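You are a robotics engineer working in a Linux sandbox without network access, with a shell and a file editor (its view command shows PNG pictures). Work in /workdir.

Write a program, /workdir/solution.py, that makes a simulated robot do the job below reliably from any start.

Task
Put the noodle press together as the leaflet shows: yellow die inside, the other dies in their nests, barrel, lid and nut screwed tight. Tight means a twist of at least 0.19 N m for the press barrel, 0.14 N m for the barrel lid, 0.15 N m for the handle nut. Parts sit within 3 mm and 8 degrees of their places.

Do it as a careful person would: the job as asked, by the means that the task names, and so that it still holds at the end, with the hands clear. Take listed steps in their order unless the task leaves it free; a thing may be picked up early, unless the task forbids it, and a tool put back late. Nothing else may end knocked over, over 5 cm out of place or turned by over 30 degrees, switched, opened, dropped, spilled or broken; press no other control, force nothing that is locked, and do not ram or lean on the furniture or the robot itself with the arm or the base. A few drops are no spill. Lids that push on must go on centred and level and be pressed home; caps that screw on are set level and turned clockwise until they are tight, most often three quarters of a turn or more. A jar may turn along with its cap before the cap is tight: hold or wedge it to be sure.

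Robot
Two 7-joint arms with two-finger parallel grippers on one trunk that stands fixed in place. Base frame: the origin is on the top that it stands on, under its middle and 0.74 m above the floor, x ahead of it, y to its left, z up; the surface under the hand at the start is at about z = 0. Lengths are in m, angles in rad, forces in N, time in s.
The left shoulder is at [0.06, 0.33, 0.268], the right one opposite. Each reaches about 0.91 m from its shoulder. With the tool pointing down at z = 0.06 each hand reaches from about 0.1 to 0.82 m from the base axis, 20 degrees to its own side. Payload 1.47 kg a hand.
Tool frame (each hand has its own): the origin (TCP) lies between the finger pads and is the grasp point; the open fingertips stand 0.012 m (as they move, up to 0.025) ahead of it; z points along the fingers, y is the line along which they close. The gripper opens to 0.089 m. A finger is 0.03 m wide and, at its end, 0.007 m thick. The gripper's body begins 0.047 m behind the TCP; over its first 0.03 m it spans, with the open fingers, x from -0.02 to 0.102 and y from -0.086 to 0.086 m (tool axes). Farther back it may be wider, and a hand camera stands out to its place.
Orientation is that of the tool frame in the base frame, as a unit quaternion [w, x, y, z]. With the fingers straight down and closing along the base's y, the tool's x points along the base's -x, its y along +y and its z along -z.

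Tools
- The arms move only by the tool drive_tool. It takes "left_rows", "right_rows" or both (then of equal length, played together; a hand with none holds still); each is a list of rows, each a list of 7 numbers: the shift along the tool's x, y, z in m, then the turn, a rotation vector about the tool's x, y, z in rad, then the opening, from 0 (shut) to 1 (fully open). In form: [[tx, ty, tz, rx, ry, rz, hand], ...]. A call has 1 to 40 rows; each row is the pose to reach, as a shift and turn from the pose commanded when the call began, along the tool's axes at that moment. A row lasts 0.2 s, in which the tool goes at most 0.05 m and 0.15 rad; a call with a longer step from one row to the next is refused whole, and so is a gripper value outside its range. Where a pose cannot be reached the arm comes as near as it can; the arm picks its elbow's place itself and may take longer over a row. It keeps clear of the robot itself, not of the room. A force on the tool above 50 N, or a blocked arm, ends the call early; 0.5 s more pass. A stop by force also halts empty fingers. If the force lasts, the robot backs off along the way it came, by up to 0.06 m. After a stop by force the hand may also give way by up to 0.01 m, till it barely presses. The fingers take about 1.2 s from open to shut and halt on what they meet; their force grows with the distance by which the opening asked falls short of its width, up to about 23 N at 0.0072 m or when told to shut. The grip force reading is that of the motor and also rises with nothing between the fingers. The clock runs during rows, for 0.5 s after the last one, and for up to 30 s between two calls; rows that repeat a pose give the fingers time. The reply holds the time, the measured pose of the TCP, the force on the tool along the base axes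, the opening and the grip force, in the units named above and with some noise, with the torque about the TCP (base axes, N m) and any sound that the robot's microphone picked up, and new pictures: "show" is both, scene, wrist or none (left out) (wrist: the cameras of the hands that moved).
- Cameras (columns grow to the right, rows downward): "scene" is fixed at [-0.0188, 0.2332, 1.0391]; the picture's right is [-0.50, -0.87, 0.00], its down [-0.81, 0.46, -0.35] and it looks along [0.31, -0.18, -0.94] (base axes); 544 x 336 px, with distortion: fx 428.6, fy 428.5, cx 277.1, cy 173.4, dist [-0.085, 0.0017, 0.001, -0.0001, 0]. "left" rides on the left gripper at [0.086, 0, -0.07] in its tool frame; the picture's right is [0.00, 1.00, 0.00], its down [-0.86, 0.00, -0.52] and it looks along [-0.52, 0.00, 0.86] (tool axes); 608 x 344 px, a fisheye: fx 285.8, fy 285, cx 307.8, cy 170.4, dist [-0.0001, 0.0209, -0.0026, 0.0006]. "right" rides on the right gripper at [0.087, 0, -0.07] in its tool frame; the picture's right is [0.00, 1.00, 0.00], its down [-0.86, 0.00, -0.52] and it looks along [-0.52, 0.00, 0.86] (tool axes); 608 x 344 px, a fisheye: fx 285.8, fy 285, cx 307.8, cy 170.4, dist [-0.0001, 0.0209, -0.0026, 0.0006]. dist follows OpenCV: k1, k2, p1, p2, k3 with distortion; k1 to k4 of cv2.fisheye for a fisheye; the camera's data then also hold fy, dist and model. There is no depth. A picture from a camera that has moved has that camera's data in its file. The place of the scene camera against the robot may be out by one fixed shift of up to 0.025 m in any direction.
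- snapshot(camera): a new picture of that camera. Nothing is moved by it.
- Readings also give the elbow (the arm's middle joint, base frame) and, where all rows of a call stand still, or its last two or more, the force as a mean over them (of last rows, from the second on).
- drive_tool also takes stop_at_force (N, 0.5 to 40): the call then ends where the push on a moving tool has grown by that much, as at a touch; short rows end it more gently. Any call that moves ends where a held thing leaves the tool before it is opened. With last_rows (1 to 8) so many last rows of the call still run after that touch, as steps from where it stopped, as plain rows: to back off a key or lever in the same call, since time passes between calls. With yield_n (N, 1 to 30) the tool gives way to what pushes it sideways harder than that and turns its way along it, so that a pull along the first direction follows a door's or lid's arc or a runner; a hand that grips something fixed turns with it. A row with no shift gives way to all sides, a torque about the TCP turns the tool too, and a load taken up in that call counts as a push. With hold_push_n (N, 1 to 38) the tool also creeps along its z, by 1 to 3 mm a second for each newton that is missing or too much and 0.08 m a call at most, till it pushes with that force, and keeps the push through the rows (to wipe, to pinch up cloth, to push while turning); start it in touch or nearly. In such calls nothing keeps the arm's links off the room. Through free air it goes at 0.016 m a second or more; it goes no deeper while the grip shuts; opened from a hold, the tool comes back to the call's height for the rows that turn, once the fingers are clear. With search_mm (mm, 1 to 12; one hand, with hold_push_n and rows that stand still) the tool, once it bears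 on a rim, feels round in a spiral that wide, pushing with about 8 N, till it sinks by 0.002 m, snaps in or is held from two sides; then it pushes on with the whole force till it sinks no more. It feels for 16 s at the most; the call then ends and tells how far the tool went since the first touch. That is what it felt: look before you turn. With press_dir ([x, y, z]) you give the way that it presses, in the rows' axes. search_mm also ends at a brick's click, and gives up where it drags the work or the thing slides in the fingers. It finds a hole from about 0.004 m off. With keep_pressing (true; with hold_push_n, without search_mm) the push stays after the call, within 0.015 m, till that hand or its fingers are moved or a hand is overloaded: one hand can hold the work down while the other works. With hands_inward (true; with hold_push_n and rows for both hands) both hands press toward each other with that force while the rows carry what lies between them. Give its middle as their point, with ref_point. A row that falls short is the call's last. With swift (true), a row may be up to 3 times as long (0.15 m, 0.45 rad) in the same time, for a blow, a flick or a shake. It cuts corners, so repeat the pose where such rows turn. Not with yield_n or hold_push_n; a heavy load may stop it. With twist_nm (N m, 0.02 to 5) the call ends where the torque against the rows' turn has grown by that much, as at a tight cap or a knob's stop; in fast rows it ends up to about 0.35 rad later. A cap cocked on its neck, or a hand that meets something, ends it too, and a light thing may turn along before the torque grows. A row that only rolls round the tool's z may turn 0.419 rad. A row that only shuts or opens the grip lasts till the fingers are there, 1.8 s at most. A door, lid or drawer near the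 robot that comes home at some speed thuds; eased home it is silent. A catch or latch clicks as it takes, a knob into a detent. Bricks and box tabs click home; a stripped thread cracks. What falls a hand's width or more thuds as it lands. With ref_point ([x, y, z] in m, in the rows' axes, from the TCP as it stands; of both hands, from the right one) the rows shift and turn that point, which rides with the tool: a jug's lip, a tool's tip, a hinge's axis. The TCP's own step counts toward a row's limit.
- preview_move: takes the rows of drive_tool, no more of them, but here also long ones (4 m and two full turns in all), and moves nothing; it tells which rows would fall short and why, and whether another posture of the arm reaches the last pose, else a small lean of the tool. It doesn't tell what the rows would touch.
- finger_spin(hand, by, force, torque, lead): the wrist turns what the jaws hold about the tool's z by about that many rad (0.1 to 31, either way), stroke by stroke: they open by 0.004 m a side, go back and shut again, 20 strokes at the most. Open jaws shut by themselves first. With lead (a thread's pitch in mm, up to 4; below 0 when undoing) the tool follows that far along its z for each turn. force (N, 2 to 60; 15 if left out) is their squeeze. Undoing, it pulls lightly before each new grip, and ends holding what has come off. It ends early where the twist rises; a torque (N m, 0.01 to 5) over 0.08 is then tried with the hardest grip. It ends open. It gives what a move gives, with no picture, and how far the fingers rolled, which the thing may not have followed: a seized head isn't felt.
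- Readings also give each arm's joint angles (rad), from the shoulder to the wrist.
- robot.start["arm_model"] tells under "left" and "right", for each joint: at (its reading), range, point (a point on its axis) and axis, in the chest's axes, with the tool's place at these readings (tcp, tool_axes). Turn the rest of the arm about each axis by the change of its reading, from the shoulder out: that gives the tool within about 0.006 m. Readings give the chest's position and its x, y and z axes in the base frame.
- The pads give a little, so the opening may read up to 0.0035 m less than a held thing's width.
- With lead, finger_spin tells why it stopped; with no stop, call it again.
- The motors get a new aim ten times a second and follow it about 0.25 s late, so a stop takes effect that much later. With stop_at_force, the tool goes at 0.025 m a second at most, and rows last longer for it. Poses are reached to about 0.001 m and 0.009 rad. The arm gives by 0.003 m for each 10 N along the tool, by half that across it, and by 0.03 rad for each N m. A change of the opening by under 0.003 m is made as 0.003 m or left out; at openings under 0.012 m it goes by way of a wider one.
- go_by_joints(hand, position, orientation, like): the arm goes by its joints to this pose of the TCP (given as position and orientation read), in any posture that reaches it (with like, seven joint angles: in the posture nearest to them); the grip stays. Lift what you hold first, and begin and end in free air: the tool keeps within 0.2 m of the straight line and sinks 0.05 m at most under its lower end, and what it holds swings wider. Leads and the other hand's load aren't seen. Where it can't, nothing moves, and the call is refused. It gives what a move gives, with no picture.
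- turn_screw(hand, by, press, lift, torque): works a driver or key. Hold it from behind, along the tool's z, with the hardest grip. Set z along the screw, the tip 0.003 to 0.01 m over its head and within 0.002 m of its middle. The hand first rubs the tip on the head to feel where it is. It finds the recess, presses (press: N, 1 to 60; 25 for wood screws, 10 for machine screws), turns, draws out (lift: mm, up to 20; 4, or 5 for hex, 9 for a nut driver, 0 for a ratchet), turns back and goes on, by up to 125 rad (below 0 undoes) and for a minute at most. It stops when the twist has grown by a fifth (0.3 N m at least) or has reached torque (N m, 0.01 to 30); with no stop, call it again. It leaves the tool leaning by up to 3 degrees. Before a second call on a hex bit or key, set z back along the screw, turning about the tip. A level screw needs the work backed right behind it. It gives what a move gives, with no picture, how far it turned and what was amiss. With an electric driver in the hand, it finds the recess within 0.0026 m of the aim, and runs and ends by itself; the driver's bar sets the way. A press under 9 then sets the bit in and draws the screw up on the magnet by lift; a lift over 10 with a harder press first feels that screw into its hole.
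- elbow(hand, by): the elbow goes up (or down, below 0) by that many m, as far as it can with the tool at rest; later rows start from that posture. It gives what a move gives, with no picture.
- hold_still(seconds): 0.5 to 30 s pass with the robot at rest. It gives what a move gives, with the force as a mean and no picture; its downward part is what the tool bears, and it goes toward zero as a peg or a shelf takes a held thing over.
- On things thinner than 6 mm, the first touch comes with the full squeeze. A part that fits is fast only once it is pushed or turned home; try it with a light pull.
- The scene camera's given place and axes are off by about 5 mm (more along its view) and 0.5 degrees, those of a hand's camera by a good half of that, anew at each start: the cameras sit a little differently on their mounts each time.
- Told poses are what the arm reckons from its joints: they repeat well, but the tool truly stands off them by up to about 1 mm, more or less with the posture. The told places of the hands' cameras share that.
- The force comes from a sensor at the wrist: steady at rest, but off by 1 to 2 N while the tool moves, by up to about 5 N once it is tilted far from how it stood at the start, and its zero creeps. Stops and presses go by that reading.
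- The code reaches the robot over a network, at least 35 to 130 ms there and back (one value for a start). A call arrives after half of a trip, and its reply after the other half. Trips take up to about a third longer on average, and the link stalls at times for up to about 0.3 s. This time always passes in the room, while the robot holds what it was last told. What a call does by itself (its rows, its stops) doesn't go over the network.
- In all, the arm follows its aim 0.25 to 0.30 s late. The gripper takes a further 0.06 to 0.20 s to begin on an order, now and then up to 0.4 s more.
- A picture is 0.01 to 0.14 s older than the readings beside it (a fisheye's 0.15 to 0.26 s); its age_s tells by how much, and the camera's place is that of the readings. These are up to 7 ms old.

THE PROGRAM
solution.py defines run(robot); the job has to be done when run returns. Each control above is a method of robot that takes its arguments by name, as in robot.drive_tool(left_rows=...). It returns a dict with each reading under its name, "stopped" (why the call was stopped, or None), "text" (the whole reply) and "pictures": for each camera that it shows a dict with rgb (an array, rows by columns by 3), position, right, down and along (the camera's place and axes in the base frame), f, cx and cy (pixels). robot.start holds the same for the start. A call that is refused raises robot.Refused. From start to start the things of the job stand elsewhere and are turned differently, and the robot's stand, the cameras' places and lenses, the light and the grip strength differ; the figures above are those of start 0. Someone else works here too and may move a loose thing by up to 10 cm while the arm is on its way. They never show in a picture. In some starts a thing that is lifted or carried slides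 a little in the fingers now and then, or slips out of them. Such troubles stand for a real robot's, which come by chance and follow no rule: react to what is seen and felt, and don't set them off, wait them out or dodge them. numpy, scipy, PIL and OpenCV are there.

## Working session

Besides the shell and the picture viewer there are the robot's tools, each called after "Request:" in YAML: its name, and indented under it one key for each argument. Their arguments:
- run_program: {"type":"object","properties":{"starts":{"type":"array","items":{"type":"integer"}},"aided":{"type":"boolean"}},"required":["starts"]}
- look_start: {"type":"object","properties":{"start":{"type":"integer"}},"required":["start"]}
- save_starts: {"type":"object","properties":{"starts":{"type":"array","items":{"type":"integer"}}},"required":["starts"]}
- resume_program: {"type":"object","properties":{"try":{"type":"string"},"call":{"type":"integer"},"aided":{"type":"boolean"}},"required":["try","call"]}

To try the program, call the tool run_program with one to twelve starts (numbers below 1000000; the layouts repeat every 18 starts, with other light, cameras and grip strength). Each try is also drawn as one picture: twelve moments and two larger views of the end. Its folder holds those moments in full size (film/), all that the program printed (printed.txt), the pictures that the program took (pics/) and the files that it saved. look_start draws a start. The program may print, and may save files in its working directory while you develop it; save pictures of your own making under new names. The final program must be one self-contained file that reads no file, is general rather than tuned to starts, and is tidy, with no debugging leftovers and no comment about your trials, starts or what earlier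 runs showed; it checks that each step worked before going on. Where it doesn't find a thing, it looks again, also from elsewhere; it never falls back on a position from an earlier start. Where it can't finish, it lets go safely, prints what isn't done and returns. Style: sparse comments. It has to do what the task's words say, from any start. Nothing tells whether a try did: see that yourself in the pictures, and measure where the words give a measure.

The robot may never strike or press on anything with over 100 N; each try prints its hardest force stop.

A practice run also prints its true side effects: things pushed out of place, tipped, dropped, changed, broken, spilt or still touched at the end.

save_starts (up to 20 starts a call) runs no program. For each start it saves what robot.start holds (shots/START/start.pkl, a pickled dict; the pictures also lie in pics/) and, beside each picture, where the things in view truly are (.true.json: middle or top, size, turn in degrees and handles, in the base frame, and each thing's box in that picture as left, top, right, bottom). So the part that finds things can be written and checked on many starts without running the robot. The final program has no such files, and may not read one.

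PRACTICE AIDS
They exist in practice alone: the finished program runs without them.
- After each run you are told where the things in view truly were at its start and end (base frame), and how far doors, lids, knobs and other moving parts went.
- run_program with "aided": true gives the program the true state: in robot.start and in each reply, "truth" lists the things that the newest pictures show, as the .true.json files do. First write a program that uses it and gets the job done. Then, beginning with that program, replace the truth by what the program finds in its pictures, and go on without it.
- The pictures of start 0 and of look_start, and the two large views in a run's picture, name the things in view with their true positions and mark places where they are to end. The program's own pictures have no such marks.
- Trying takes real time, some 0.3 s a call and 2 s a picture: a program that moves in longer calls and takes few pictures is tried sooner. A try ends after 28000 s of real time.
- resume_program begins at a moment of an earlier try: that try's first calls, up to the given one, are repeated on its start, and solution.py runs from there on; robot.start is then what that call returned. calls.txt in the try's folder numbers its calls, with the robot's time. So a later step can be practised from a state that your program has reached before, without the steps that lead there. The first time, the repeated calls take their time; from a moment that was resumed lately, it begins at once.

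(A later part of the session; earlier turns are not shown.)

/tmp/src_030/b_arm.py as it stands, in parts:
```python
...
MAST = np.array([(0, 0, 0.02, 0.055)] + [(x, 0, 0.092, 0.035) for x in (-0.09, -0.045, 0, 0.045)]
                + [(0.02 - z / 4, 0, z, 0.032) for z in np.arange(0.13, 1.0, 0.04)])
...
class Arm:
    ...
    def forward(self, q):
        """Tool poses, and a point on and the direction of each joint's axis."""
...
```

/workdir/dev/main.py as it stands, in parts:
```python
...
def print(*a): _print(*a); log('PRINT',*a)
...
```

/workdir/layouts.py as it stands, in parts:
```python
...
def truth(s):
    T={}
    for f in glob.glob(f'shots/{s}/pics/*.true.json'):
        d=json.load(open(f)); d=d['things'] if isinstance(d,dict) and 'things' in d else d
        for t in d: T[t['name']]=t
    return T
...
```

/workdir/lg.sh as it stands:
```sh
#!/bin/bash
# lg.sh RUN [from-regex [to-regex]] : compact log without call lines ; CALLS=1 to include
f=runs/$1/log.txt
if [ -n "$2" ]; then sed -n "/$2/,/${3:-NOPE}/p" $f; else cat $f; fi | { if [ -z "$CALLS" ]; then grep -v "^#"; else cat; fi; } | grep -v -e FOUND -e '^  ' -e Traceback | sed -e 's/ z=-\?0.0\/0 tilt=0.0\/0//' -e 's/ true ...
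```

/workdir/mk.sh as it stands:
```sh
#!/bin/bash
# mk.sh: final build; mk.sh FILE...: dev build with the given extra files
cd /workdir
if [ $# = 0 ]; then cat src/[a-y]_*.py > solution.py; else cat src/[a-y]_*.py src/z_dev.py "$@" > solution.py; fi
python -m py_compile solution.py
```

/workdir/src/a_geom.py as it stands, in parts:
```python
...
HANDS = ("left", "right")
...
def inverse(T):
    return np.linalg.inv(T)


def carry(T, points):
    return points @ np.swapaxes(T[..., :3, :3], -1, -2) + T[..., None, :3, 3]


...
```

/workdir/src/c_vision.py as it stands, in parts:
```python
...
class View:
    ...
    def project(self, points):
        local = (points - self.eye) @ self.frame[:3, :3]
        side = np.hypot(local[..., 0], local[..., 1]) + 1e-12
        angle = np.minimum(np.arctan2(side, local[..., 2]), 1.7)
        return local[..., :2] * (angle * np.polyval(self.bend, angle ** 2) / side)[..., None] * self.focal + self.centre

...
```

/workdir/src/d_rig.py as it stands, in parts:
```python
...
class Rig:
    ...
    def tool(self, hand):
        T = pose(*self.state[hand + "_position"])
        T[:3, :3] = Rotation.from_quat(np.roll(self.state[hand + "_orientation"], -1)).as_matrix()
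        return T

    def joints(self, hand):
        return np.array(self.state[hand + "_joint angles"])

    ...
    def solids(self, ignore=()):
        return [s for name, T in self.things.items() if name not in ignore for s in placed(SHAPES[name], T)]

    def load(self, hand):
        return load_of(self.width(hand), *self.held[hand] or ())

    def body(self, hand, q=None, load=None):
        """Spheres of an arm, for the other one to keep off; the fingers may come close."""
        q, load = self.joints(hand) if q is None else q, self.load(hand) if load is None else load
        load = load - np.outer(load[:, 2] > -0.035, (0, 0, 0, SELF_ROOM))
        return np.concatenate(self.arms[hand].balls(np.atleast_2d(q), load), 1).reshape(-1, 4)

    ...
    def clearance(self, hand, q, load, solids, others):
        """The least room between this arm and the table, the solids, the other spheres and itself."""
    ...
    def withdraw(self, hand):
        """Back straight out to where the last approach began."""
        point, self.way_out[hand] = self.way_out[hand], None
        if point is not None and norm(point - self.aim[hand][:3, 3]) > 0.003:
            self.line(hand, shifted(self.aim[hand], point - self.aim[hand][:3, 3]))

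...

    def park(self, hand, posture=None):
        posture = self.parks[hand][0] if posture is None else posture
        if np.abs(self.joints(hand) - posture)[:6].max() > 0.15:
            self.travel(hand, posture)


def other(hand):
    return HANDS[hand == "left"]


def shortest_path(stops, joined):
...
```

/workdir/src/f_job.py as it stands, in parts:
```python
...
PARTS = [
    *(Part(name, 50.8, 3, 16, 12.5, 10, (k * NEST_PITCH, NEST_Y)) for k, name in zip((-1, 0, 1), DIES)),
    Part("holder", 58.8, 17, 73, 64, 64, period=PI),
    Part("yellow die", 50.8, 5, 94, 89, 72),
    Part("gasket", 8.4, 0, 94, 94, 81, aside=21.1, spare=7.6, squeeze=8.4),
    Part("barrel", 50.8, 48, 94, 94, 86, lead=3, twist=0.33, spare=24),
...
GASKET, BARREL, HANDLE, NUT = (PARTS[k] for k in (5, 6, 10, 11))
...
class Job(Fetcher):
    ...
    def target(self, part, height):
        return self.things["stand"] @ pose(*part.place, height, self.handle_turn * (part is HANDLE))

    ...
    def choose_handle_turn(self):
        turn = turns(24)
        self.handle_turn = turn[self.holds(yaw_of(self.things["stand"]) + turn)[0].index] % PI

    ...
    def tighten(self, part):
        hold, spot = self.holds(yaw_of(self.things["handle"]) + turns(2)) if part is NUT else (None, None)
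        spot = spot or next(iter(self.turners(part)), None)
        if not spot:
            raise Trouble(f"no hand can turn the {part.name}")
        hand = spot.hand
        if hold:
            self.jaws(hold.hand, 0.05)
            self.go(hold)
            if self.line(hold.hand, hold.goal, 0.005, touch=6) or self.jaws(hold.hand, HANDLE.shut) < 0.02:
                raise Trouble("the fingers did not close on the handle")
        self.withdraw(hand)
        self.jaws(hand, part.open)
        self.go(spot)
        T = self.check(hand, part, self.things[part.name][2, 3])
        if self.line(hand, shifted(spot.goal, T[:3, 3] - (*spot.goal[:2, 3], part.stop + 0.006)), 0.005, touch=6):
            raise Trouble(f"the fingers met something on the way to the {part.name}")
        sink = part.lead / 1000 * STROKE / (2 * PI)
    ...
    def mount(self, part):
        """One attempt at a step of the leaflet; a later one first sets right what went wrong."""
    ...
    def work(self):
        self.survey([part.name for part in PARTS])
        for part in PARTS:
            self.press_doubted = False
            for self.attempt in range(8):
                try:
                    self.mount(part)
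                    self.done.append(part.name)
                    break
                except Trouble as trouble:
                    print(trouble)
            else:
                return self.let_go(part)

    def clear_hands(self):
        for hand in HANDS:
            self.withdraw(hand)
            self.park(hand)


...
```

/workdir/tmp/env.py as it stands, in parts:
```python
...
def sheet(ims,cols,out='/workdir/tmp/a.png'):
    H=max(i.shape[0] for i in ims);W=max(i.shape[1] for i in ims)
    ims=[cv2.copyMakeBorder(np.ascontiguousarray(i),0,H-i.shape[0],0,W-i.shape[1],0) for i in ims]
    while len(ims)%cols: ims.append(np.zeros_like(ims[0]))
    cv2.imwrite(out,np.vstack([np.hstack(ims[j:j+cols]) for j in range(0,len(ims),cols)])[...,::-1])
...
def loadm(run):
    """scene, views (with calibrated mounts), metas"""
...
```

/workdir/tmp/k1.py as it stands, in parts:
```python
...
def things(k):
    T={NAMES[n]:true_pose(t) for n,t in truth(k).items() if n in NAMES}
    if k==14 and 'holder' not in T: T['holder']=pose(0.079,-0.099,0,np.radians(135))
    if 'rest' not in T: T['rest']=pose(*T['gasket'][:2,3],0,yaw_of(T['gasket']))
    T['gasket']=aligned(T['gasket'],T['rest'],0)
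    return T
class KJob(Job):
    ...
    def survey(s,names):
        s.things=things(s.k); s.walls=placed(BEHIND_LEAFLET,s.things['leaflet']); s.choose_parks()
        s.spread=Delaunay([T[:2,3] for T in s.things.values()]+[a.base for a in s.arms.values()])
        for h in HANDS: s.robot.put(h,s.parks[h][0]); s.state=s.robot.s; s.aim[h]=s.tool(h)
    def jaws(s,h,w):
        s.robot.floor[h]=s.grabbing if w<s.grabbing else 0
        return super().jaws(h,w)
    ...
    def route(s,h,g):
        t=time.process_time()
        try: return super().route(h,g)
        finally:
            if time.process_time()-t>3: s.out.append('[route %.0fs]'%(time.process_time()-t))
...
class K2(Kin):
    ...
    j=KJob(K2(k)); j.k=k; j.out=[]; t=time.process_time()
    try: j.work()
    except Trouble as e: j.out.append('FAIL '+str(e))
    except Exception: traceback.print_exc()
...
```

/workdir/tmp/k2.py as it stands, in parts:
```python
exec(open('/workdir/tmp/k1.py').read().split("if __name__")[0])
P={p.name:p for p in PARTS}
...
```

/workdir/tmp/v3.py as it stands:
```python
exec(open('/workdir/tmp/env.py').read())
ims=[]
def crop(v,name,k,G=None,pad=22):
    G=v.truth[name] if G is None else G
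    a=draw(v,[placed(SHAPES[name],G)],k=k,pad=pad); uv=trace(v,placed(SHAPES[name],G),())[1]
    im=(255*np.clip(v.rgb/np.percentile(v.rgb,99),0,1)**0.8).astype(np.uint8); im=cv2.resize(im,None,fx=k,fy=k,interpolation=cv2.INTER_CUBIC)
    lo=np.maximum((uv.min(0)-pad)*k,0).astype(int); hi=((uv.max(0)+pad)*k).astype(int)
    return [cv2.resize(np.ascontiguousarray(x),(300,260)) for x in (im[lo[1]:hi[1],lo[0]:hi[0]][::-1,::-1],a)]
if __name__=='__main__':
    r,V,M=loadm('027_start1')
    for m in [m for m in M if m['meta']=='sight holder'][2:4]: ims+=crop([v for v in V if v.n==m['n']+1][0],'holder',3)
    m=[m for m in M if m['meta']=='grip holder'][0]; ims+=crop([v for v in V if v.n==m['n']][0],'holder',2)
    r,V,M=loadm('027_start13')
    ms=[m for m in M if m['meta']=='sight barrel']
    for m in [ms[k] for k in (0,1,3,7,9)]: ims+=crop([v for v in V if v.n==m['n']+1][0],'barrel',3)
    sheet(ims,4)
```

```bash
cd /workdir; export OMP_NUM_THREADS=1; python - <<'E'
p='src/f_job.py'; s=open(p).read()
s=s.replace("""            self.jaws(hold.hand, 0.05)
            self.park(hold.hand)
""","""            self.jaws(hold.hand, 0.05)
            self.withdraw(hold.hand)
""")
old=s[s.index("    def clear_hands(self):"):]
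s=s.replace(old,'''
def attempted(step, *arguments):
    try:
        step(*arguments)
    except Trouble as trouble:
        print(trouble)
        return False
    return True


def run(robot):
    job = Job(robot)
    attempted(job.work)
    for hand in 2 * HANDS:
        attempted(job.park, hand)
    missing = [part.name for part in PARTS if part.name not in job.done]
    print("not done: " + ", ".join(missing) if missing else "the press is put together")
''')
s=s.replace("""                try:
                    self.mount(part)
                    self.done.append(part.name)
                    break
                except Trouble as trouble:
                    print(trouble)
""","""                if attempted(self.mount, part):
                    self.done.append(part.name)
                    break
""")
open(p,'w').write(s)
p='tmp/k1.py'; s=open(p).read()
s=s.replace("    try: j.work()\n","    try: j.work(); [attempted(j.park,h) for h in 2*HANDS]\n")
open(p,'w').write(s)
E
./mk.sh dev/main.py; (timeout 560 python tmp/k1.py 17 15 > tmp/k1a.txt 2>&1 &  timeout 560 python tmp/k1.py 8 16 > tmp/k1b.txt 2>&1; wait); cat tmp/k1a.txt tmp/k1b.txt | tail -30
```

```text
no free way for the left arm
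no free way for the right arm
no free way for the left arm
no free way for the right arm
17 71s n=315 green:l0.3 @0.6 orange:r0.3 @1.2 blue:r0.3 @0.6 holder:r0.1 @0.5 yellow:l0.4 @0.7 gasket:r0.2 @2.8 barrel:r0.9/37 >0.3[ 0.4  -0.49] barrel:r0.2 @0.1 plunger:r0.4 @0.6 lid:l0.2 @0.4 buffer:r1.4/22 >0.3[ 0.43 -0.39] buffer:r0.4 @0.5 hold r0.8+0.4 255 handle:r0.3 @0.9 nut:l4.1/37 >0.5[0.34 0.06] nut:r0.3 @0.5 hold r0.8+0.5 255 [route 8s] [route 10s] [route 8s] [route 10s]
15 41s n=310 green:r0.4 @0.6 orange:r0.3 @1.1 blue:r0.3 @0.6 holder:r0.5/22 >0.1[0.37 0.21] holder:r0.1 @0.4 yellow:r0.3 @0.7 gasket:l0.3 @2.6 barrel:r0.2 >4.1[0.4  0.21] barrel:l0.6/37 >0.3[0.38 0.21] barrel:r0.0 @0.1 plunger:l0.0 @0.5 lid:r0.4 @0.4 buffer:l0.3 @0.4 hold l0.9+0.4 45 handle:l0.6 @0.9 nut:l0.4 @0.5 hold l0.9+0.5 45
8 28s n=322 green:l0.5 @0.6 orange:r0.3 @1.1 blue:l0.3 @0.6 holder:r0.9/40 >0.1[0.4  0.45] holder:l0.3 @0.7 yellow:r0.3 @0.7 gasket:r0.6 @2.7 barrel:r0.4/52 >0.3[ 0.46 -0.08] barrel:l0.0 @0.1 plunger:r0.2 @0.5 lid:r0.4 @0.4 buffer:l0.3 @0.5 hold l0.7+0.4 180 handle:l0.9 @0.8 nut:l0.3 @0.5 hold l0.7+0.5 180
16 27s n=277 green:r0.3 @0.6 orange:l0.6 @1.2 blue:l0.3 @0.6 holder:l1.3/37 >0.3[0.46 0.51] holder:l0.2 @0.4 yellow:l0.3 @0.7 gasket:l0.4 @2.7 barrel:l0.5/52 >0.2[ 0.16 -0.  ] barrel:r0.2 @0.2 plunger:l0.0 @0.5 lid:l0.2 @0.4 buffer:l0.3 @0.4 hold r0.7+0.4 180 handle:l0.4 @0.7 nut:l0.3 @0.5 hold r0.7+0.5 180
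```

```bash
cd /workdir; export OMP_NUM_THREADS=1; cat > tmp/k3.py <<'E'
exec(open('/workdir/tmp/k1.py').read().split("if __name__")[0])
k=int(sys.argv[1])
j=KJob(K2(k)); j.k=k; j.out=[]; j.survey([]); j.press_doubted=False
for p in PARTS[:10]: j.things[p.name]=j.target(p,p.home); j.press.append(p.name)
j.choose_handle_turn()
j.things['handle']=j.target(HANDLE,HANDLE.home); j.things['nut']=j.target(NUT,NUT.stop); j.press+=['handle','nut']
_t=j.travel
def travel(h,g):
    r=j.route(h,g); print('travel',h,np.array(r).round(2)); _t(h,g)
j.travel=travel
j.tighten(NUT); print(j.out, 'axis',j.target(NUT,0)[:2,3])
for h in HANDS:
    q=np.array([j.joints(h),j.parks[h][0]])
    print(h,q.round(2),j.tool(h)[:3,3],j.tool(h)[:3,2],j.clearance(h,q,j.load(h),j.solids(),j.body(other(h))),j.clearance(h,q,j.load(h),j.solids(),MAST))
for h in 2*HANDS: print(h,attempted(j.park,h))
E
python tmp/k3.py 17
```

```text
travel right [[-1.34 -0.58 -0.    2.13 -0.    1.59  0.  ]
 [ 0.7  -0.58 -0.    1.88 -0.    1.85  2.07]
 [ 1.5   0.86 -0.34  1.47 -0.62  2.16 -0.68]]
travel left [[-1.34 -0.58  0.    2.13  0.    1.59  0.  ]
 [ 0.63  0.32  0.47  1.51 -0.15  1.35  1.21]]
['hold r0.8+0.4 255', 'hold r0.8+0.5 255', '[route 3s]', '[route 3s]'] axis [ 0.357 -0.147]
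left [[ 0.63  0.32  0.47  1.51 -0.15  1.35  1.21]
 [-1.34 -0.58  0.    2.13  0.    1.59  0.  ]] [ 0.357 -0.147  0.283] [ 0. -0. -1.] [0.041 0.029] [0.041 0.119]
right [[ 1.5   0.86 -0.34  1.47 -0.62  2.16 -0.68]
 [-1.34 -0.58 -0.    2.13 -0.    1.59  0.  ]] [ 0.329 -0.027  0.195] [ 0.225 -0.974 -0.   ] [0.06  0.118] [0.06  0.118]
no free way for the left arm
left False
no free way for the right arm
right False
no free way for the left arm
left False
no free way for the right arm
right False
```

```bash
cd /workdir; export OMP_NUM_THREADS=1; python - <<'E'
p='src/d_rig.py'; s=open(p).read()
old=s[s.index("    def park(self, hand, posture=None):"):s.index("def other(hand):")]
s=s.replace(old,'''    def park(self, hand, posture=None):
        """Go to this waiting posture, or else to the one with the most room."""
        if posture is None:
            room = self.clearance(hand, self.parks[hand], self.load(hand), [], self.body(other(hand)))
            posture = self.parks[hand][np.argmax(np.minimum(room, 0.1))]
        if np.abs(self.joints(hand) - posture)[:6].max() > 0.15:
            self.travel(hand, posture)


''')
open(p,'w').write(s)
E
python tmp/k3.py 17 | tail -5; ./mk.sh dev/main.py
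```

```text
right False
no free way for the left arm
left False
no free way for the right arm
right False
```

```bash
cd /workdir; export OMP_NUM_THREADS=1; cat >> tmp/k3.py <<'E'
h='left'; print(j.parks[h].round(2)); print(j.clearance(h,j.parks[h],j.load(h),[],j.body(other(h))))
q=np.linspace(j.joints(h),j.parks[h][0],12); print(j.clearance(h,q,j.load(h),j.solids(),j.body(other(h))))
for h in HANDS: print(j.arms[h].forward(j.joints(h)[None])[1][0].round(2))
E
python tmp/k3.py 17 | tail -32
```

```text
no free way for the left arm
left False
no free way for the right arm
right False
[[-1.34 -0.58  0.    2.13  0.    1.59  0.  ]
 [-1.66 -0.58  0.    2.13  0.    1.59  0.  ]
 [-2.01 -0.58  0.    2.13  0.    1.59  0.  ]
 [-2.36 -0.58  0.    2.13  0.    1.59  0.  ]
 [-2.71 -0.58  0.    2.13  0.    1.59  0.  ]
 [-3.   -0.58  0.    2.13  0.    1.59  0.  ]
 [-1.34 -0.08  0.    1.7   0.    1.53  0.  ]
 [-1.66 -0.08  0.    1.7   0.    1.53  0.  ]
 [-2.01 -0.08  0.    1.7   0.    1.53  0.  ]
 [-2.36 -0.08  0.    1.7   0.    1.53  0.  ]
 [-2.71 -0.08  0.    1.7   0.    1.53  0.  ]
 [-3.   -0.08  0.    1.7   0.    1.53  0.  ]]
[0.029 0.034 0.058 0.062 0.038 0.029 0.033 0.065 0.109 0.123 0.115 0.077]
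[0.041 0.076 0.094 0.072 0.051 0.034 0.02  0.011 0.008 0.011 0.019 0.029]
[[ 0.06  0.33  0.27]
 [ 0.06  0.33  0.27]
 [ 0.13  0.28  0.55]
 [ 0.16  0.23  0.53]
 [ 0.32 -0.08  0.53]
 [ 0.32 -0.08  0.53]
 [ 0.36 -0.15  0.43]]
[[ 0.06 -0.33  0.27]
 [ 0.06 -0.33  0.27]
 [ 0.08 -0.11  0.46]
 [ 0.1  -0.08  0.42]
 [ 0.23  0.2   0.25]
 [ 0.23  0.2   0.25]
 [ 0.3   0.12  0.19]]
```

Request:
run_program:
  starts: [1,3,9,14,15,17]
  aided: true

```text
start 1: the program ran to its end; ended at 1602 s after 595 calls; force stops 0; side effects: none; picture: runs/031_start1/film.png
truly, at the start (base frame, m): press stand middle [0.375, -0.225, 0.04], turned 82.0 degrees; thin noodle die middle [0.142, -0.035, 0.005], turned -112.0 degrees; flat noodle die middle [0.521, 0.118, 0.005], turned 45.0 degrees; thick noodle die middle [0.476, 0.028, 0.005], turned -89.0 degrees; wide noodle die middle [0.242, 0.018, 0.005], turned -143.0 degrees; die holder middle [0.354, 0.033, 0.015], turned -142.0 degrees; barrel gasket middle [0.332, 0.181, 0.017], turned -85.0 degrees; press plunger middle [0.551, -0.579, 0.066], turned -91.0 degrees; buffer ring middle [0.085, -0.582, 0.006], turned 120.0 degrees; press handle middle [0.332, -0.57, 0.008], turned -45.0 degrees; press barrel middle [0.319, -0.423, 0.028], turned -157.0 degrees; barrel lid middle [0.369, -0.722, 0.009], turned -109.0 degrees; handle nut middle [0.467, -0.429, 0.009], turned -30.0 degrees; leaflet middle [0.636, -0.266, 0.133], turned -91.0 degrees; wooden rest middle [0.332, 0.181, 0.007], turned -85.0 degrees
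truly, at the end (base frame, m): press stand middle [0.375, -0.225, 0.04], turned 82.0 degrees; flat noodle die middle [0.414, -0.295, 0.015], turned 164.0 degrees; thick noodle die middle [0.423, -0.231, 0.015], turned -122.0 degrees; wide noodle die middle [0.432, -0.169, 0.015], turned -57.0 degrees; die holder middle [0.338, -0.219, 0.079], turned 80.0 degrees; buffer ring middle [0.338, -0.219, 0.177], turned -121.0 degrees; press handle middle [0.338, -0.22, 0.195], turned 81.0 degrees; press barrel middle [0.338, -0.219, 0.126], turned 22.0 degrees; barrel lid middle [0.338, -0.219, 0.162], turned -115.0 degrees; handle nut middle [0.338, -0.22, 0.211], turned 67.0 degrees
the holder slipped out
the yellow die slipped out
no hand gets at the barrel
the press is put together

start 3: the program ran to its end; ended at 1452 s after 532 calls; force stops 0; side effects: none; picture: runs/031_start3/film.png
truly, at the start (base frame, m): press stand middle [0.352, 0.105, 0.04], turned -162.0 degrees; thin noodle die middle [0.328, 0.278, 0.005], turned -120.0 degrees; flat noodle die middle [0.162, 0.052, 0.005], turned -161.0 degrees; thick noodle die middle [0.178, 0.294, 0.005], turned 81.0 degrees; wide noodle die middle [0.482, 0.31, 0.005], turned -83.0 degrees; die holder middle [0.445, 0.458, 0.015], turned -175.0 degrees; barrel gasket middle [0.269, 0.398, 0.017], turned -63.0 degrees; press plunger middle [0.158, -0.295, 0.066], turned -62.0 degrees; buffer ring middle [0.389, -0.364, 0.006], turned 45.0 degrees; press handle middle [0.53, -0.384, 0.008], turned -153.0 degrees; press barrel middle [0.259, -0.186, 0.028], turned 68.0 degrees; barrel lid middle [0.156, -0.202, 0.009], turned -68.0 degrees; handle nut middle [0.381, -0.249, 0.009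], turned 154.0 degrees; leaflet middle [0.596, 0.019, 0.133], turned -91.0 degrees; wooden rest middle [0.269, 0.398, 0.007], turned -63.0 degrees
truly, at the end (base frame, m): press stand middle [0.352, 0.105, 0.04], turned -162.0 degrees; flat noodle die middle [0.397, 0.172, 0.015], turned 147.0 degrees; thick noodle die middle [0.337, 0.151, 0.015], turned -38.0 degrees; wide noodle die middle [0.275, 0.133, 0.015], turned 155.0 degrees; die holder middle [0.362, 0.071, 0.079], turned 18.0 degrees; buffer ring middle [0.362, 0.071, 0.177], turned 47.0 degrees; press handle middle [0.362, 0.071, 0.195], turned -163.0 degrees; press barrel middle [0.362, 0.071, 0.126], turned -147.0 degrees; barrel lid middle [0.362, 0.071, 0.162], turned 175.0 degrees; handle nut middle [0.362, 0.071, 0.211], turned 59.0 degrees
the press is put together

start 9: the program ran to its end; ended at 1618 s after 592 calls; force stops 0; side effects: none; picture: runs/031_start9/film.png
truly, at the start (base frame, m): press stand middle [0.385, -0.06, 0.04], turned 43.0 degrees; thin noodle die middle [0.179, 0.111, 0.005], turned 56.0 degrees; flat noodle die middle [0.115, -0.136, 0.005], turned 92.0 degrees; thick noodle die middle [0.206, -0.285, 0.005], turned -80.0 degrees; wide noodle die middle [0.404, -0.245, 0.005], turned -44.0 degrees; die holder middle [0.238, 0.019, 0.015], turned -36.0 degrees; barrel gasket middle [0.157, 0.216, 0.017], turned -30.0 degrees; press plunger middle [0.388, -0.355, 0.066], turned -50.0 degrees; buffer ring middle [0.297, -0.433, 0.006], turned -156.0 degrees; press handle middle [0.551, -0.568, 0.008], turned 38.0 degrees; press barrel middle [0.607, -0.208, 0.028], turned -101.0 degrees; barrel lid middle [0.706, -0.312, 0.009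], turned 129.0 degrees; handle nut middle [0.466, -0.284, 0.009], turned -67.0 degrees; leaflet middle [0.533, 0.11, 0.133], turned -45.0 degrees
truly, at the end (base frame, m): press stand middle [0.385, -0.06, 0.04], turned 43.0 degrees; flat noodle die middle [0.371, -0.14, 0.015], turned -111.0 degrees; thick noodle die middle [0.418, -0.096, 0.015], turned -106.0 degrees; wide noodle die middle [0.465, -0.053, 0.015], turned 24.0 degrees; die holder middle [0.361, -0.034, 0.079], turned -137.0 degrees; buffer ring middle [0.361, -0.034, 0.177], turned -24.0 degrees; press handle middle [0.361, -0.034, 0.195], turned 42.0 degrees; press barrel middle [0.361, -0.034, 0.126], turned 147.0 degrees; barrel lid middle [0.361, -0.034, 0.162], turned -15.0 degrees; handle nut middle [0.361, -0.034, 0.211], turned 110.0 degrees
the yellow die does not seem to sit in its place
the gasket does not seem to sit in its place
the buffer ring is not where it was
the press is put together

start 14: the program ran to its end; ended at 3349 s after 1524 calls; force stops 0; side effects: none; picture: runs/031_start14/film.png
truly, at the start (base frame, m): press stand middle [0.266, -0.186, 0.04], turned 74.0 degrees; thin noodle die middle [0.281, 0.091, 0.005], turned -179.0 degrees; flat noodle die middle [-0.037, -0.171, 0.005], turned 129.0 degrees; thick noodle die middle [0.149, 0.015, 0.005], turned -143.0 degrees; wide noodle die middle [0.034, 0.183, 0.005], turned 170.0 degrees; barrel gasket middle [0.116, 0.11, 0.017], turned -48.0 degrees; press plunger middle [0.48, -0.21, 0.066], turned -125.0 degrees; buffer ring middle [0.387, -0.432, 0.006], turned -56.0 degrees; press handle middle [0.581, -0.169, 0.008], turned -87.0 degrees; press barrel middle [0.414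, -0.059, 0.028], turned 43.0 degrees; barrel lid middle [0.599, -0.525, 0.009], turned 69.0 degrees; handle nut middle [0.316, -0.4, 0.009], turned 98.0 degrees; leaflet middle [0.578, 0.078, 0.133], turned -44.0 degrees
truly, at the end (base frame, m): press stand middle [0.266, -0.186, 0.04], turned 74.0 degrees; thin noodle die middle [0.232, -0.176, 0.077], turned -85.0 degrees; flat noodle die middle [0.296, -0.261, 0.015], turned 139.0 degrees; thick noodle die middle [0.314, -0.199, 0.015], turned 66.0 degrees; wide noodle die middle [0.331, -0.137, 0.015], turned -142.0 degrees; die holder middle [0.231, -0.176, 0.079], turned 74.0 degrees; barrel gasket middle [0.231, -0.174, 0.091], turned -102.0 degrees; press plunger middle [0.48, -0.21, 0.066], turned -125.0 degrees; buffer ring middle [0.387, -0.432, 0.006], turned -56.0 degrees; press handle middle [0.581, -0.169, 0.008], turned -87.0 degrees; press barrel middle [0.414, -0.059, 0.028], turned 43.0 degrees; barrel lid middle [0.599, -0.525, 0.009], turned 69.0 degrees; handle nut middle [0.316, -0.4, 0.009], turned 98.0 degrees
the orange die is not where it was
the yellow die does not seem to sit in its place
the yellow die is not to be seen
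a viewpoint was left out: no free way for the right arm
the yellow die is not to be seen
the yellow die is not to be seen
the gasket does not seem to sit in its place
the gasket is not to be seen
a viewpoint was left out: the left arm left its way (None)
the gasket is not to be seen
a viewpoint was left out: no free way for the right arm
the gasket is not to be seen
the gasket is not to be seen
the gasket is not to be seen
the gasket is not to be seen
the gasket is not to be seen
not done: gasket, barrel, plunger, lid, buffer ring, handle, nut

start 15: the program ran to its end; ended at 1492 s after 533 calls; force stops 0; side effects: none; picture: runs/031_start15/film.png
truly, at the start (base frame, m): press stand middle [0.354, -0.004, 0.04], turned -177.0 degrees; thin noodle die middle [0.169, 0.137, 0.005], turned 14.0 degrees; flat noodle die middle [0.403, 0.264, 0.005], turned 96.0 degrees; thick noodle die middle [0.208, 0.258, 0.005], turned -150.0 degrees; wide noodle die middle [0.362, 0.171, 0.005], turned 150.0 degrees; die holder middle [0.258, 0.357, 0.015], turned -161.0 degrees; barrel gasket middle [0.407, 0.374, 0.017], turned -96.0 degrees; press plunger middle [0.184, -0.161, 0.066], turned 146.0 degrees; buffer ring middle [0.363, -0.224, 0.006], turned 8.0 degrees; press handle middle [0.305, -0.319, 0.008], turned 120.0 degrees; press barrel middle [0.479, -0.357, 0.028], turned 49.0 degrees; barrel lid middle [0.159, 0.008, 0.009], turned 40.0 degrees; handle nut middle [0.266, -0.151, 0.009], turned -137.0 degrees; leaflet middle [0.623, -0.081, 0.133], turned -91.0 degrees; wooden rest middle [0.407, 0.374, 0.007], turned -96.0 degrees
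truly, at the end (base frame, m): press stand middle [0.354, -0.004, 0.04], turned -177.0 degrees; flat noodle die middle [0.415, 0.048, 0.015], turned 81.0 degrees; thick noodle die middle [0.352, 0.045, 0.015], turned 177.0 degrees; wide noodle die middle [0.288, 0.042, 0.015], turned 176.0 degrees; die holder middle [0.356, -0.042, 0.079], turned 3.0 degrees; buffer ring middle [0.356, -0.042, 0.177], turned -12.0 degrees; press handle middle [0.356, -0.041, 0.195], turned 3.0 degrees; press barrel middle [0.356, -0.042, 0.126], turned 26.0 degrees; barrel lid middle [0.356, -0.042, 0.162], turned -140.0 degrees; handle nut middle [0.356, -0.041, 0.211], turned 108.0 degrees
the gasket does not seem to sit in its place
the press is put together

start 17: the program ran to its end; ended at 1466 s after 517 calls; force stops 0; side effects: none; picture: runs/031_start17/film.png
truly, at the start (base frame, m): press stand middle [0.374, -0.18, 0.04], turned 28.0 degrees; thin noodle die middle [0.414, 0.341, 0.005], turned -77.0 degrees; flat noodle die middle [0.501, 0.068, 0.005], turned 135.0 degrees; thick noodle die middle [0.237, 0.086, 0.005], turned -25.0 degrees; wide noodle die middle [0.459, 0.178, 0.005], turned 66.0 degrees; die holder middle [0.359, 0.038, 0.015], turned 145.0 degrees; barrel gasket middle [0.284, 0.201, 0.017], turned -73.0 degrees; press plunger middle [0.295, -0.499, 0.066], turned 39.0 degrees; buffer ring middle [0.177, -0.463, 0.006], turned 151.0 degrees; press handle middle [0.538, -0.543, 0.008], turned 17.0 degrees; press barrel middle [0.21, -0.391, 0.028], turned -11.0 degrees; barrel lid middle [0.144, -0.163, 0.009], turned -40.0 degrees; handle nut middle [0.144, -0.254, 0.009], turned 141.0 degrees; leaflet middle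 [0.636, -0.213, 0.133], turned -93.0 degrees; wooden rest middle [0.284, 0.201, 0.007], turned -73.0 degrees
truly, at the end (base frame, m): press stand middle [0.374, -0.18, 0.04], turned 28.0 degrees; flat noodle die middle [0.34, -0.253, 0.015], turned -150.0 degrees; thick noodle die middle [0.397, -0.223, 0.015], turned -26.0 degrees; wide noodle die middle [0.453, -0.194, 0.015], turned 118.0 degrees; die holder middle [0.357, -0.147, 0.079], turned 29.0 degrees; buffer ring middle [0.357, -0.147, 0.177], turned 92.0 degrees; press handle middle [0.358, -0.146, 0.195], turned 28.0 degrees; press barrel middle [0.357, -0.147, 0.126], turned 157.0 degrees; barrel lid middle [0.357, -0.147, 0.162], turned 99.0 degrees; handle nut middle [0.358, -0.146, 0.211], turned 120.0 degrees; leaflet middle [0.636, -0.213, 0.133], turned -93.0 degrees
no free way for the left arm
no free way for the right arm
no free way for the left arm
no free way for the right arm
the press is put together
```

```bash
cd /workdir; ./lg.sh 031_start1 '===== holder' '===== plunger' | grep -v PRESS; CALLS=1 W=230 ./lg.sh 031_start1 | grep -B4 -A1 'slipped out'; grep -h GRIP runs/031_start1/log.txt | sed 's/.*GRIP \([a-z ]*\) err.*tilt=\([^ ]*\).* s=\(.*\) ch/\1 \2 \3/'
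```

```text
===== holder call 140 cpu 44
PICK holder right 0.1 lean 0
SIGHT holder err=[-0.8,0.5] yaw=38/-142 s=0.60
SIGHT holder err=[-1.1,0.4] yaw=38/-142 s=0.51
PRINT the holder slipped out
--- again holder call 149 cpu 46
SEARCH holder err=[1.3,-0.2] yaw=7/-174 False
PICK holder left 0.2 lean 0
SIGHT holder err=[0.7,-0.4] yaw=7/-174 s=0.50
SIGHT holder err=[0.6,-0.3] yaw=5/-174 s=0.45
GRIP holder err=[0.5,-0.4] z=109.5/109 tilt=0.2/0 yaw=-97/84 s=0.43 ch [0.7] free s=0.46 [1.6,-2.2,-0.4] slide [-0.0,0.0,0.0]
CHECK holder err=[1.0,-0.2] z=64.0/64 tilt=0.0/0 yaw=81/82 s=0.44 off [0.3,-0.2]
===== yellow die call 194 cpu 51
PICK yellow die left 0.4 lean 0
SIGHT yellow die err=[0.5,-1.0] yaw=5/-112 s=0.80
SIGHT yellow die err=[-0.1,-0.0] yaw=5/-112 s=0.59
GRIP yellow die err=[2.0,-0.2] z=130.2/130 tilt=0.5/0 yaw=-78/167 s=0.59 ch [-0.3] free s=0.71 [0.2,-1.2,-0.7] slide [1.0,1.0,1.0]
PRINT the yellow die slipped out
--- again yellow die call 208 cpu 53
CHECK yellow die err=[1.9,-0.2] z=72.0/72 tilt=0.0/0 yaw=83/171 s=0.53 off [0.7,0.1]
SEARCH yellow die err=[1.3,-0.3] z=72.0/72 tilt=0.0/0 yaw=82/171 True
===== gasket call 224 cpu 56
PICK gasket right 0.2 lean 0
SIGHT gasket err=[-1.3,0.7] z=14.0/14 tilt=0.0/0 yaw=94/-85 s=0.69
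SIGHT gasket err=[-1.4,0.6] z=14.0/14 tilt=0.0/0 yaw=94/-85 s=0.73
GRIP gasket err=[-2.6,2.4] z=130.2/130 tilt=0.1/3 yaw=-10/170 s=0.53 ch [-2.6] free s=0.63 [0.1,-2.9,-0.3] slide [0.0,-1.0,0.0]
CHECK gasket err=[-0.4,0.4] z=81.0/81 tilt=0.0/0 yaw=83/172 s=0.59 off [1.4,-0.4]
===== barrel call 243 cpu 60
PRINT no hand gets at the barrel
--- again barrel call 243 cpu 60
SEARCH barrel err=[-0.2,-0.5] z=27.4/0 tilt=90.0/90 yaw=-157/-157 False
PICK barrel right 3.4 lean 22
SIGHT barrel err=[2.1,0.1] z=27.4/0 tilt=90.0/90 yaw=-157/-157 s=0.49
SIGHT barrel err=[1.8,1.2] z=27.4/0 tilt=90.0/90 yaw=-157/-157 s=0.49
PUT barrel 0.8 [ 0.22   -0.6079  0.0492]
PICK barrel right 0.4 lean 0
SIGHT barrel err=[4.9,-2.1] yaw=90/-93 s=0.34
SIGHT barrel err=[-0.4,0.8] yaw=90/-93 s=0.48
GRIP barrel err=[-0.5,-0.1] z=129.7/130 tilt=0.5/0 yaw=80/-102 s=0.58 ch [-0.8] free s=0.61 [-0.6,-3.2,-1.9] slide [-0.0,1.0,-0.0]
CHECK barrel err=[-0.3,1.1] z=94.0/94 tilt=0.0/0 yaw=81/-102 s=0.63 off [-1.0,0.4]
===== tighten barrel call 343
CHECK barrel err=[1.5,-0.2] z=94.0/94 tilt=0.0/0 yaw=84/-102 s=0.48 off [-1.0,-0.0]
CHECK barrel err=[1.3,-0.3] z=86.0/86 tilt=0.0/0 yaw=81/28 s=0.50 off [-0.3,-0.1]
===== plunger call 376 cpu 102
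#146 drive r t=315.1 p=[0.3532,0.0334,0.0379] F=[0.2,-0.1,0.4] w=0.0784 g=0.0 q7=0.737 Tz=0.0 {sf: 8}  
#147 drive r t=317.1 p=[0.3532,0.0334,0.038] F=[0.1,0.0,0.7] w=0.0588 g=24.0 q7=0.735 Tz=0.01   
#148 drive r t=318.9 p=[0.3542,0.0322,0.1883] F=[-0.1,-0.1,-0.2] w=0.0588 g=23.7 q7=0.63 Tz=0.0   
#149 go_by r t=320.5 p=[0.3687,-0.0251,0.1963] F=[1.3,-1.3,0.5] w=0.0507 g=0.1 q7=0.958 Tz=0.01 dq=1.527 like=[0.38,-0.57,0.0,2.66,-0.0,1.05,2.49] got=[0.52,-0.09,0.26,2.24,0.02,0.99,0.96]  stopped (right hand): the held thing lef
PRINT the holder slipped out
--- again holder call 149 cpu 46
--
#207 drive l t=432.6 p=[0.3396,-0.2198,0.1572] F=[0.6,0.1,-0.3] w=0.0507 g=21.5 q7=-1.389 Tz=0.0 {'show': 'wrist'}  
GRIP yellow die err=[2.0,-0.2] z=130.2/130 tilt=0.5/0 yaw=-78/167 s=0.59 ch [-0.3] free s=0.71 [0.2,-1.2,-0.7] slide [1.0,1.0,1.0]
PRESS err=[0.9,-0.5] yaw=82/82 s=0.44 change [-0.4,-0.1]
#208 drive l t=435.0 p=[0.3391,-0.2199,0.1287] F=[0.4,0.0,-0.1] w=0.0422 g=0.1 q7=-1.386 Tz=0.0 {sf: 8} stopped in row 1 (left hand): the held thing left the tool; the commanded pose is now the measured one 
PRINT the yellow die slipped out
--- again yellow die call 208 cpu 53
green die 0.1/0 0.60 [-1.0] free s=0.72 [-0.4, -1.4, -0.3] slide [1.0, 0.0, 0.0]
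orange die 0.3/0 0.43 [0.4] free s=0.56 [0.9, -1.8, -1.1] slide [0.0, 0.0, -0.0]
blue die 0.1/0 0.56 [-0.5] free s=0.83 [2.1, -2.0, -0.6] slide [-1.0, 0.0, 0.0]
holder 0.2/0 0.43 [0.7] free s=0.46 [1.6, -2.2, -0.4] slide [-0.0, 0.0, 0.0]
yellow die 0.5/0 0.59 [-0.3] free s=0.71 [0.2, -1.2, -0.7] slide [1.0, 1.0, 1.0]
gasket 0.1/3 0.53 [-2.6] free s=0.63 [0.1, -2.9, -0.3] slide [0.0, -1.0, 0.0]
barrel 0.5/0 0.58 [-0.8] free s=0.61 [-0.6, -3.2, -1.9] slide [-0.0, 1.0, -0.0]
plunger 0.2/0 0.68 [1.1] free s=0.72 [1.7, -1.9, -0.6] slide [-1.0, -0.0, -1.0]
lid 0.3/0 0.56 [1.8] free s=0.64 [0.9, 1.4, -0.1] slide [-0.0, 0.0, 2.0]
buffer ring 0.1/2 0.52 [-0.2] free s=0.65 [-2.5, 2.6, -3.5] slide [-1.0, 0.0, 2.0]
handle 0.1/0 0.72 [0.5] free s=0.77 [0.4, -0.2, -0.7] slide [-0.0, -0.0, -1.0]
nut 0.2/0 0.70 [0.9] free s=0.83 [1.5, -1.9, -0.9] slide [-0.0, 0.0, -0.0]
```

```bash
cd /workdir; ./lg.sh 031_start14 '===== yellow' | head -50; for r in 9 15; do ./lg.sh 031_start$r | grep -B2 -A5 'does not seem'; done
```

```text
===== yellow die call 279 cpu 105
PICK yellow die left 0.5 lean 0
SIGHT yellow die err=[0.2,-1.2] yaw=1/-179 s=0.75
SIGHT yellow die err=[-0.0,-0.2] yaw=1/-179 s=0.69
GRIP yellow die err=[0.4,-1.1] z=131.0/131 tilt=0.2/0 yaw=103/-83 s=0.65 ch [-0.8] free s=0.65 [-1.0,-0.0,-1.0] slide [-1.0,-1.0,1.0]
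PRESS err=[1.1,-1.1] yaw=75/74 s=0.49 change [0.3,-0.4]
PRESS err=[1.0,-1.0] yaw=75/74 s=0.56 change [-0.1,0.3]
CHECK yellow die err=[-0.7,-1.4] z=72.0/72 tilt=0.0/0 yaw=75/-85 s=0.36 off [0.0,-0.1]
PRINT the yellow die does not seem to sit in its place
--- again yellow die call 298 cpu 107
PRESS err=[1.0,-0.5] yaw=74/74 s=0.53 change [0.2,0.8]
CHECK yellow die err=[-0.2,-0.7] z=72.0/72 tilt=0.0/0 yaw=76/-85 s=0.34 off [0.4,-0.3]
SEARCH yellow die err=[-0.6,-1.5] z=72.0/72 tilt=0.0/0 yaw=75/-85 False
PRINT the yellow die is not to be seen
--- again yellow die call 406 cpu 154
PRESS err=[1.1,-0.6] yaw=74/74 s=0.53 change [0.1,-0.1]
CHECK yellow die err=[-0.4,-1.6] z=72.0/72 tilt=0.0/0 yaw=73/-85 s=0.34 off [0.1,-1.1]
PRINT a viewpoint was left out: no free way for the right arm
SEARCH yellow die err=[-0.6,-1.5] z=72.0/72 tilt=0.0/0 yaw=75/-85 False
PRINT the yellow die is not to be seen
--- again yellow die call 524 cpu 213
PRESS err=[0.7,-1.8] yaw=74/74 s=0.52 change [-0.4,-1.1]
CHECK yellow die err=[-1.0,-2.3] z=72.0/72 tilt=0.0/0 yaw=76/-85 s=0.35 off [-0.1,-0.6]
SEARCH yellow die err=[-0.6,-1.5] z=72.0/72 tilt=0.0/0 yaw=75/-85 False
PRINT the yellow die is not to be seen
--- again yellow die call 646 cpu 258
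PRESS err=[1.1,-2.0] yaw=74/74 s=0.53 change [0.3,-0.3]
CHECK yellow die err=[-1.0,-2.4] z=72.0/72 tilt=0.0/0 yaw=76/-85 s=0.38 off [-0.5,-0.5]
SEARCH yellow die err=[-0.6,-1.9] z=72.0/72 tilt=0.0/0 yaw=74/-85 True
===== gasket call 663 cpu 263
PICK gasket right 0.2 lean 0
SIGHT gasket err=[1.5,-1.0] z=14.0/14 tilt=0.0/0 yaw=131/-48 s=0.56
SIGHT gasket err=[2.3,-0.7] z=14.0/14 tilt=0.0/0 yaw=131/-48 s=0.55
GRIP gasket err=[1.4,-2.2] z=130.2/130 tilt=0.8/1 yaw=74/-103 s=0.46 ch [-2.4] free s=0.49 [-1.7,-0.7,-1.7] slide [-1.0,-1.0,-0.0]
PRESS err=[1.5,-0.4] yaw=74/74 s=0.50 change [0.4,1.6]
PRESS err=[1.2,-0.3] yaw=74/74 s=0.53 change [-0.2,0.1]
CHECK gasket err=[5.1,-0.8] z=81.0/79 tilt=0.0/19 yaw=77/-102 s=0.27 off [4.5,1.4]
PRINT the gasket does not seem to sit in its place
--- again gasket call 692 cpu 268
PRESS err=[1.2,-1.6] yaw=74/74 s=0.55 change [-0.1,-1.2]
CHECK gasket err=[-0.1,-5.1] z=81.0/79 tilt=0.0/19 yaw=75/-102 s=0.32 off [-0.7,-1.7]
SEARCH gasket err=[0.9,-2.4] z=81.0/79 tilt=0.0/19 yaw=74/-102 False
PRINT the gasket is not to be seen
--- again gasket call 804 cpu 314
PRESS err=[1.1,-0.3] yaw=74/74 s=0.56 change [-0.1,1.3]
CHECK gasket err=[0.4,1.6] z=81.0/79 tilt=0.0/19 yaw=79/-102 s=0.30 off [-0.1,3.8]
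PRINT a viewpoint was left out: the left arm left its way (None)
SEARCH gasket err=[0.9,-2.4] z=81.0/79 tilt=0.0/19 yaw=74/-102 False
PRINT the gasket is not to be seen
--- again gasket call 906 cpu 356
PRESS err=[0.5,0.3] yaw=42/43 s=0.55 change [0.2,-0.0]
CHECK yellow die err=[-0.7,-3.8] z=72.0/72 tilt=0.0/0 yaw=38/29 s=0.26 off [-0.3,-4.6]
PRINT the yellow die does not seem to sit in its place
--- again yellow die call 190 cpu 54
PRESS err=[1.1,-0.6] yaw=42/43 s=0.46 change [0.6,-1.0]
CHECK yellow die err=[1.0,0.1] z=72.0/72 tilt=0.0/0 yaw=45/29 s=0.39 off [0.8,0.3]
SEARCH yellow die err=[0.2,-0.3] z=72.0/72 tilt=0.0/0 yaw=42/29 True
===== gasket call 214 cpu 58
--
PRESS err=[0.6,0.7] yaw=42/43 s=0.51 change [-0.1,0.2]
CHECK gasket err=[-0.3,0.7] z=81.0/81 tilt=0.0/0 yaw=43/88 s=0.35 off [1.0,0.6]
PRINT the gasket does not seem to sit in its place
--- again gasket call 233 cpu 61
PRESS err=[1.1,-0.5] yaw=42/43 s=0.48 change [0.4,-1.3]
CHECK gasket err=[0.9,-0.6] z=81.0/81 tilt=0.0/0 yaw=40/88 s=0.43 off [1.8,0.6]
SEARCH gasket err=[-0.8,-1.2] z=81.0/81 tilt=0.0/0 yaw=42/88 True
===== barrel call 257 cpu 65
PRESS err=[1.1,0.7] yaw=-177/-177 s=0.56 change [0.1,-0.5]
CHECK gasket err=[4.7,1.2] z=81.0/77 tilt=0.0/20 yaw=-170/-164 s=0.45 off [3.8,-1.5]
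PRINT the gasket does not seem to sit in its place
--- again gasket call 204 cpu 54
PRESS err=[0.8,0.7] yaw=-178/-177 s=0.61 change [-0.7,-0.0]
CHECK gasket err=[0.3,5.9] z=81.0/77 tilt=0.0/20 yaw=-173/-164 s=0.45 off [0.2,3.1]
SEARCH gasket err=[0.2,2.7] z=81.0/77 tilt=0.0/20 yaw=-178/-164 True
===== barrel call 216 cpu 57
```

```bash
cd /workdir; export OMP_NUM_THREADS=1; cat > tmp/v4.py <<'E'
exec(open('/workdir/tmp/v3.py').read().split("if __name__")[0])
ims=[]
for run in ['031_start14','031_start15','031_start9','031_start1','031_start3','031_start17']:
    r,V,M=loadm(run)
    m=[m for m in M if m['meta']=='grip gasket'][-1]; a=[v for v in V if v.n==m['n']][0]; b=[v for v in V if v.n>m['n']][0]
    for v in (a,b):
        c=v.project(v.truth['holder'][:3,3]+(0,0,.045)).astype(int)
        im=(255*np.clip(v.rgb/np.percentile(v.rgb,99),0,1)**0.8).astype(np.uint8)
        im=cv2.getRectSubPix(im,(190,170),c.astype(float).tolist())[::-1,::-1]; ims.append(cv2.resize(im,None,fx=2,fy=2,interpolation=cv2.INTER_CUBIC))
    R=a.tool[:3,:3]
    print(run,'true in hand',(1000*carry(inverse(a.tool),np.array([a.raw['gasket']['centre']]))[0]).round(1),a.raw['gasket']['tilt'],'believed',(1000*m['held'][a.hand][1][:3,3]).round(1),
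      'after: gasket-holder in tool axes',(1000*(np.array(b.raw['gasket']['centre'])-b.raw['holder']['centre'])@R).round(1),b.raw['gasket']['tilt'],'holder in tool',(1000*carry(inverse(b.tool),np.array([b.raw['holder']['centre']]))[0]).round(1))
sheet(ims,4)
E
python tmp/v4.py
```

```text
031_start14 true in hand [  0.2 -21.2  22.5] 1 believed [ -0.  -21.1  25.7] after: gasket-holder in tool axes [  1.7   1.  -12. ] 19 holder in tool [  2.4 -20.2 102.7]
031_start15 true in hand [ 0.2 21.8 22. ] 1 believed [ 0.6 21.  25.3] after: gasket-holder in tool axes [  2.2  -0.6 -13. ] 20 holder in tool [  0.   19.9 102.4]
031_start9 true in hand [  0.1 -21.   22. ] 1 believed [ -0.1 -21.2  25.2] after: gasket-holder in tool axes [ 0.1  1.4 -5. ] 0 holder in tool [  0.4 -20.9 102. ]
031_start1 true in hand [-0.1 20.6 21.3] 3 believed [-0.4 21.1 25. ] after: gasket-holder in tool axes [ 0.3 -1.  -5. ] 0 holder in tool [ -1.4  20.5 102. ]
031_start3 true in hand [  1.1 -21.9  23. ] 1 believed [ -0.4 -21.1  25.4] after: gasket-holder in tool axes [ 0.1  1.4 -5. ] 0 holder in tool [  1.3 -21.8 102. ]
031_start17 true in hand [ -0.  -20.7  21.6] 1 believed [  0.  -21.1  24.8] after: gasket-holder in tool axes [-0.5  0.9 -5. ] 0 holder in tool [  0.2 -21.3 101.5]
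```

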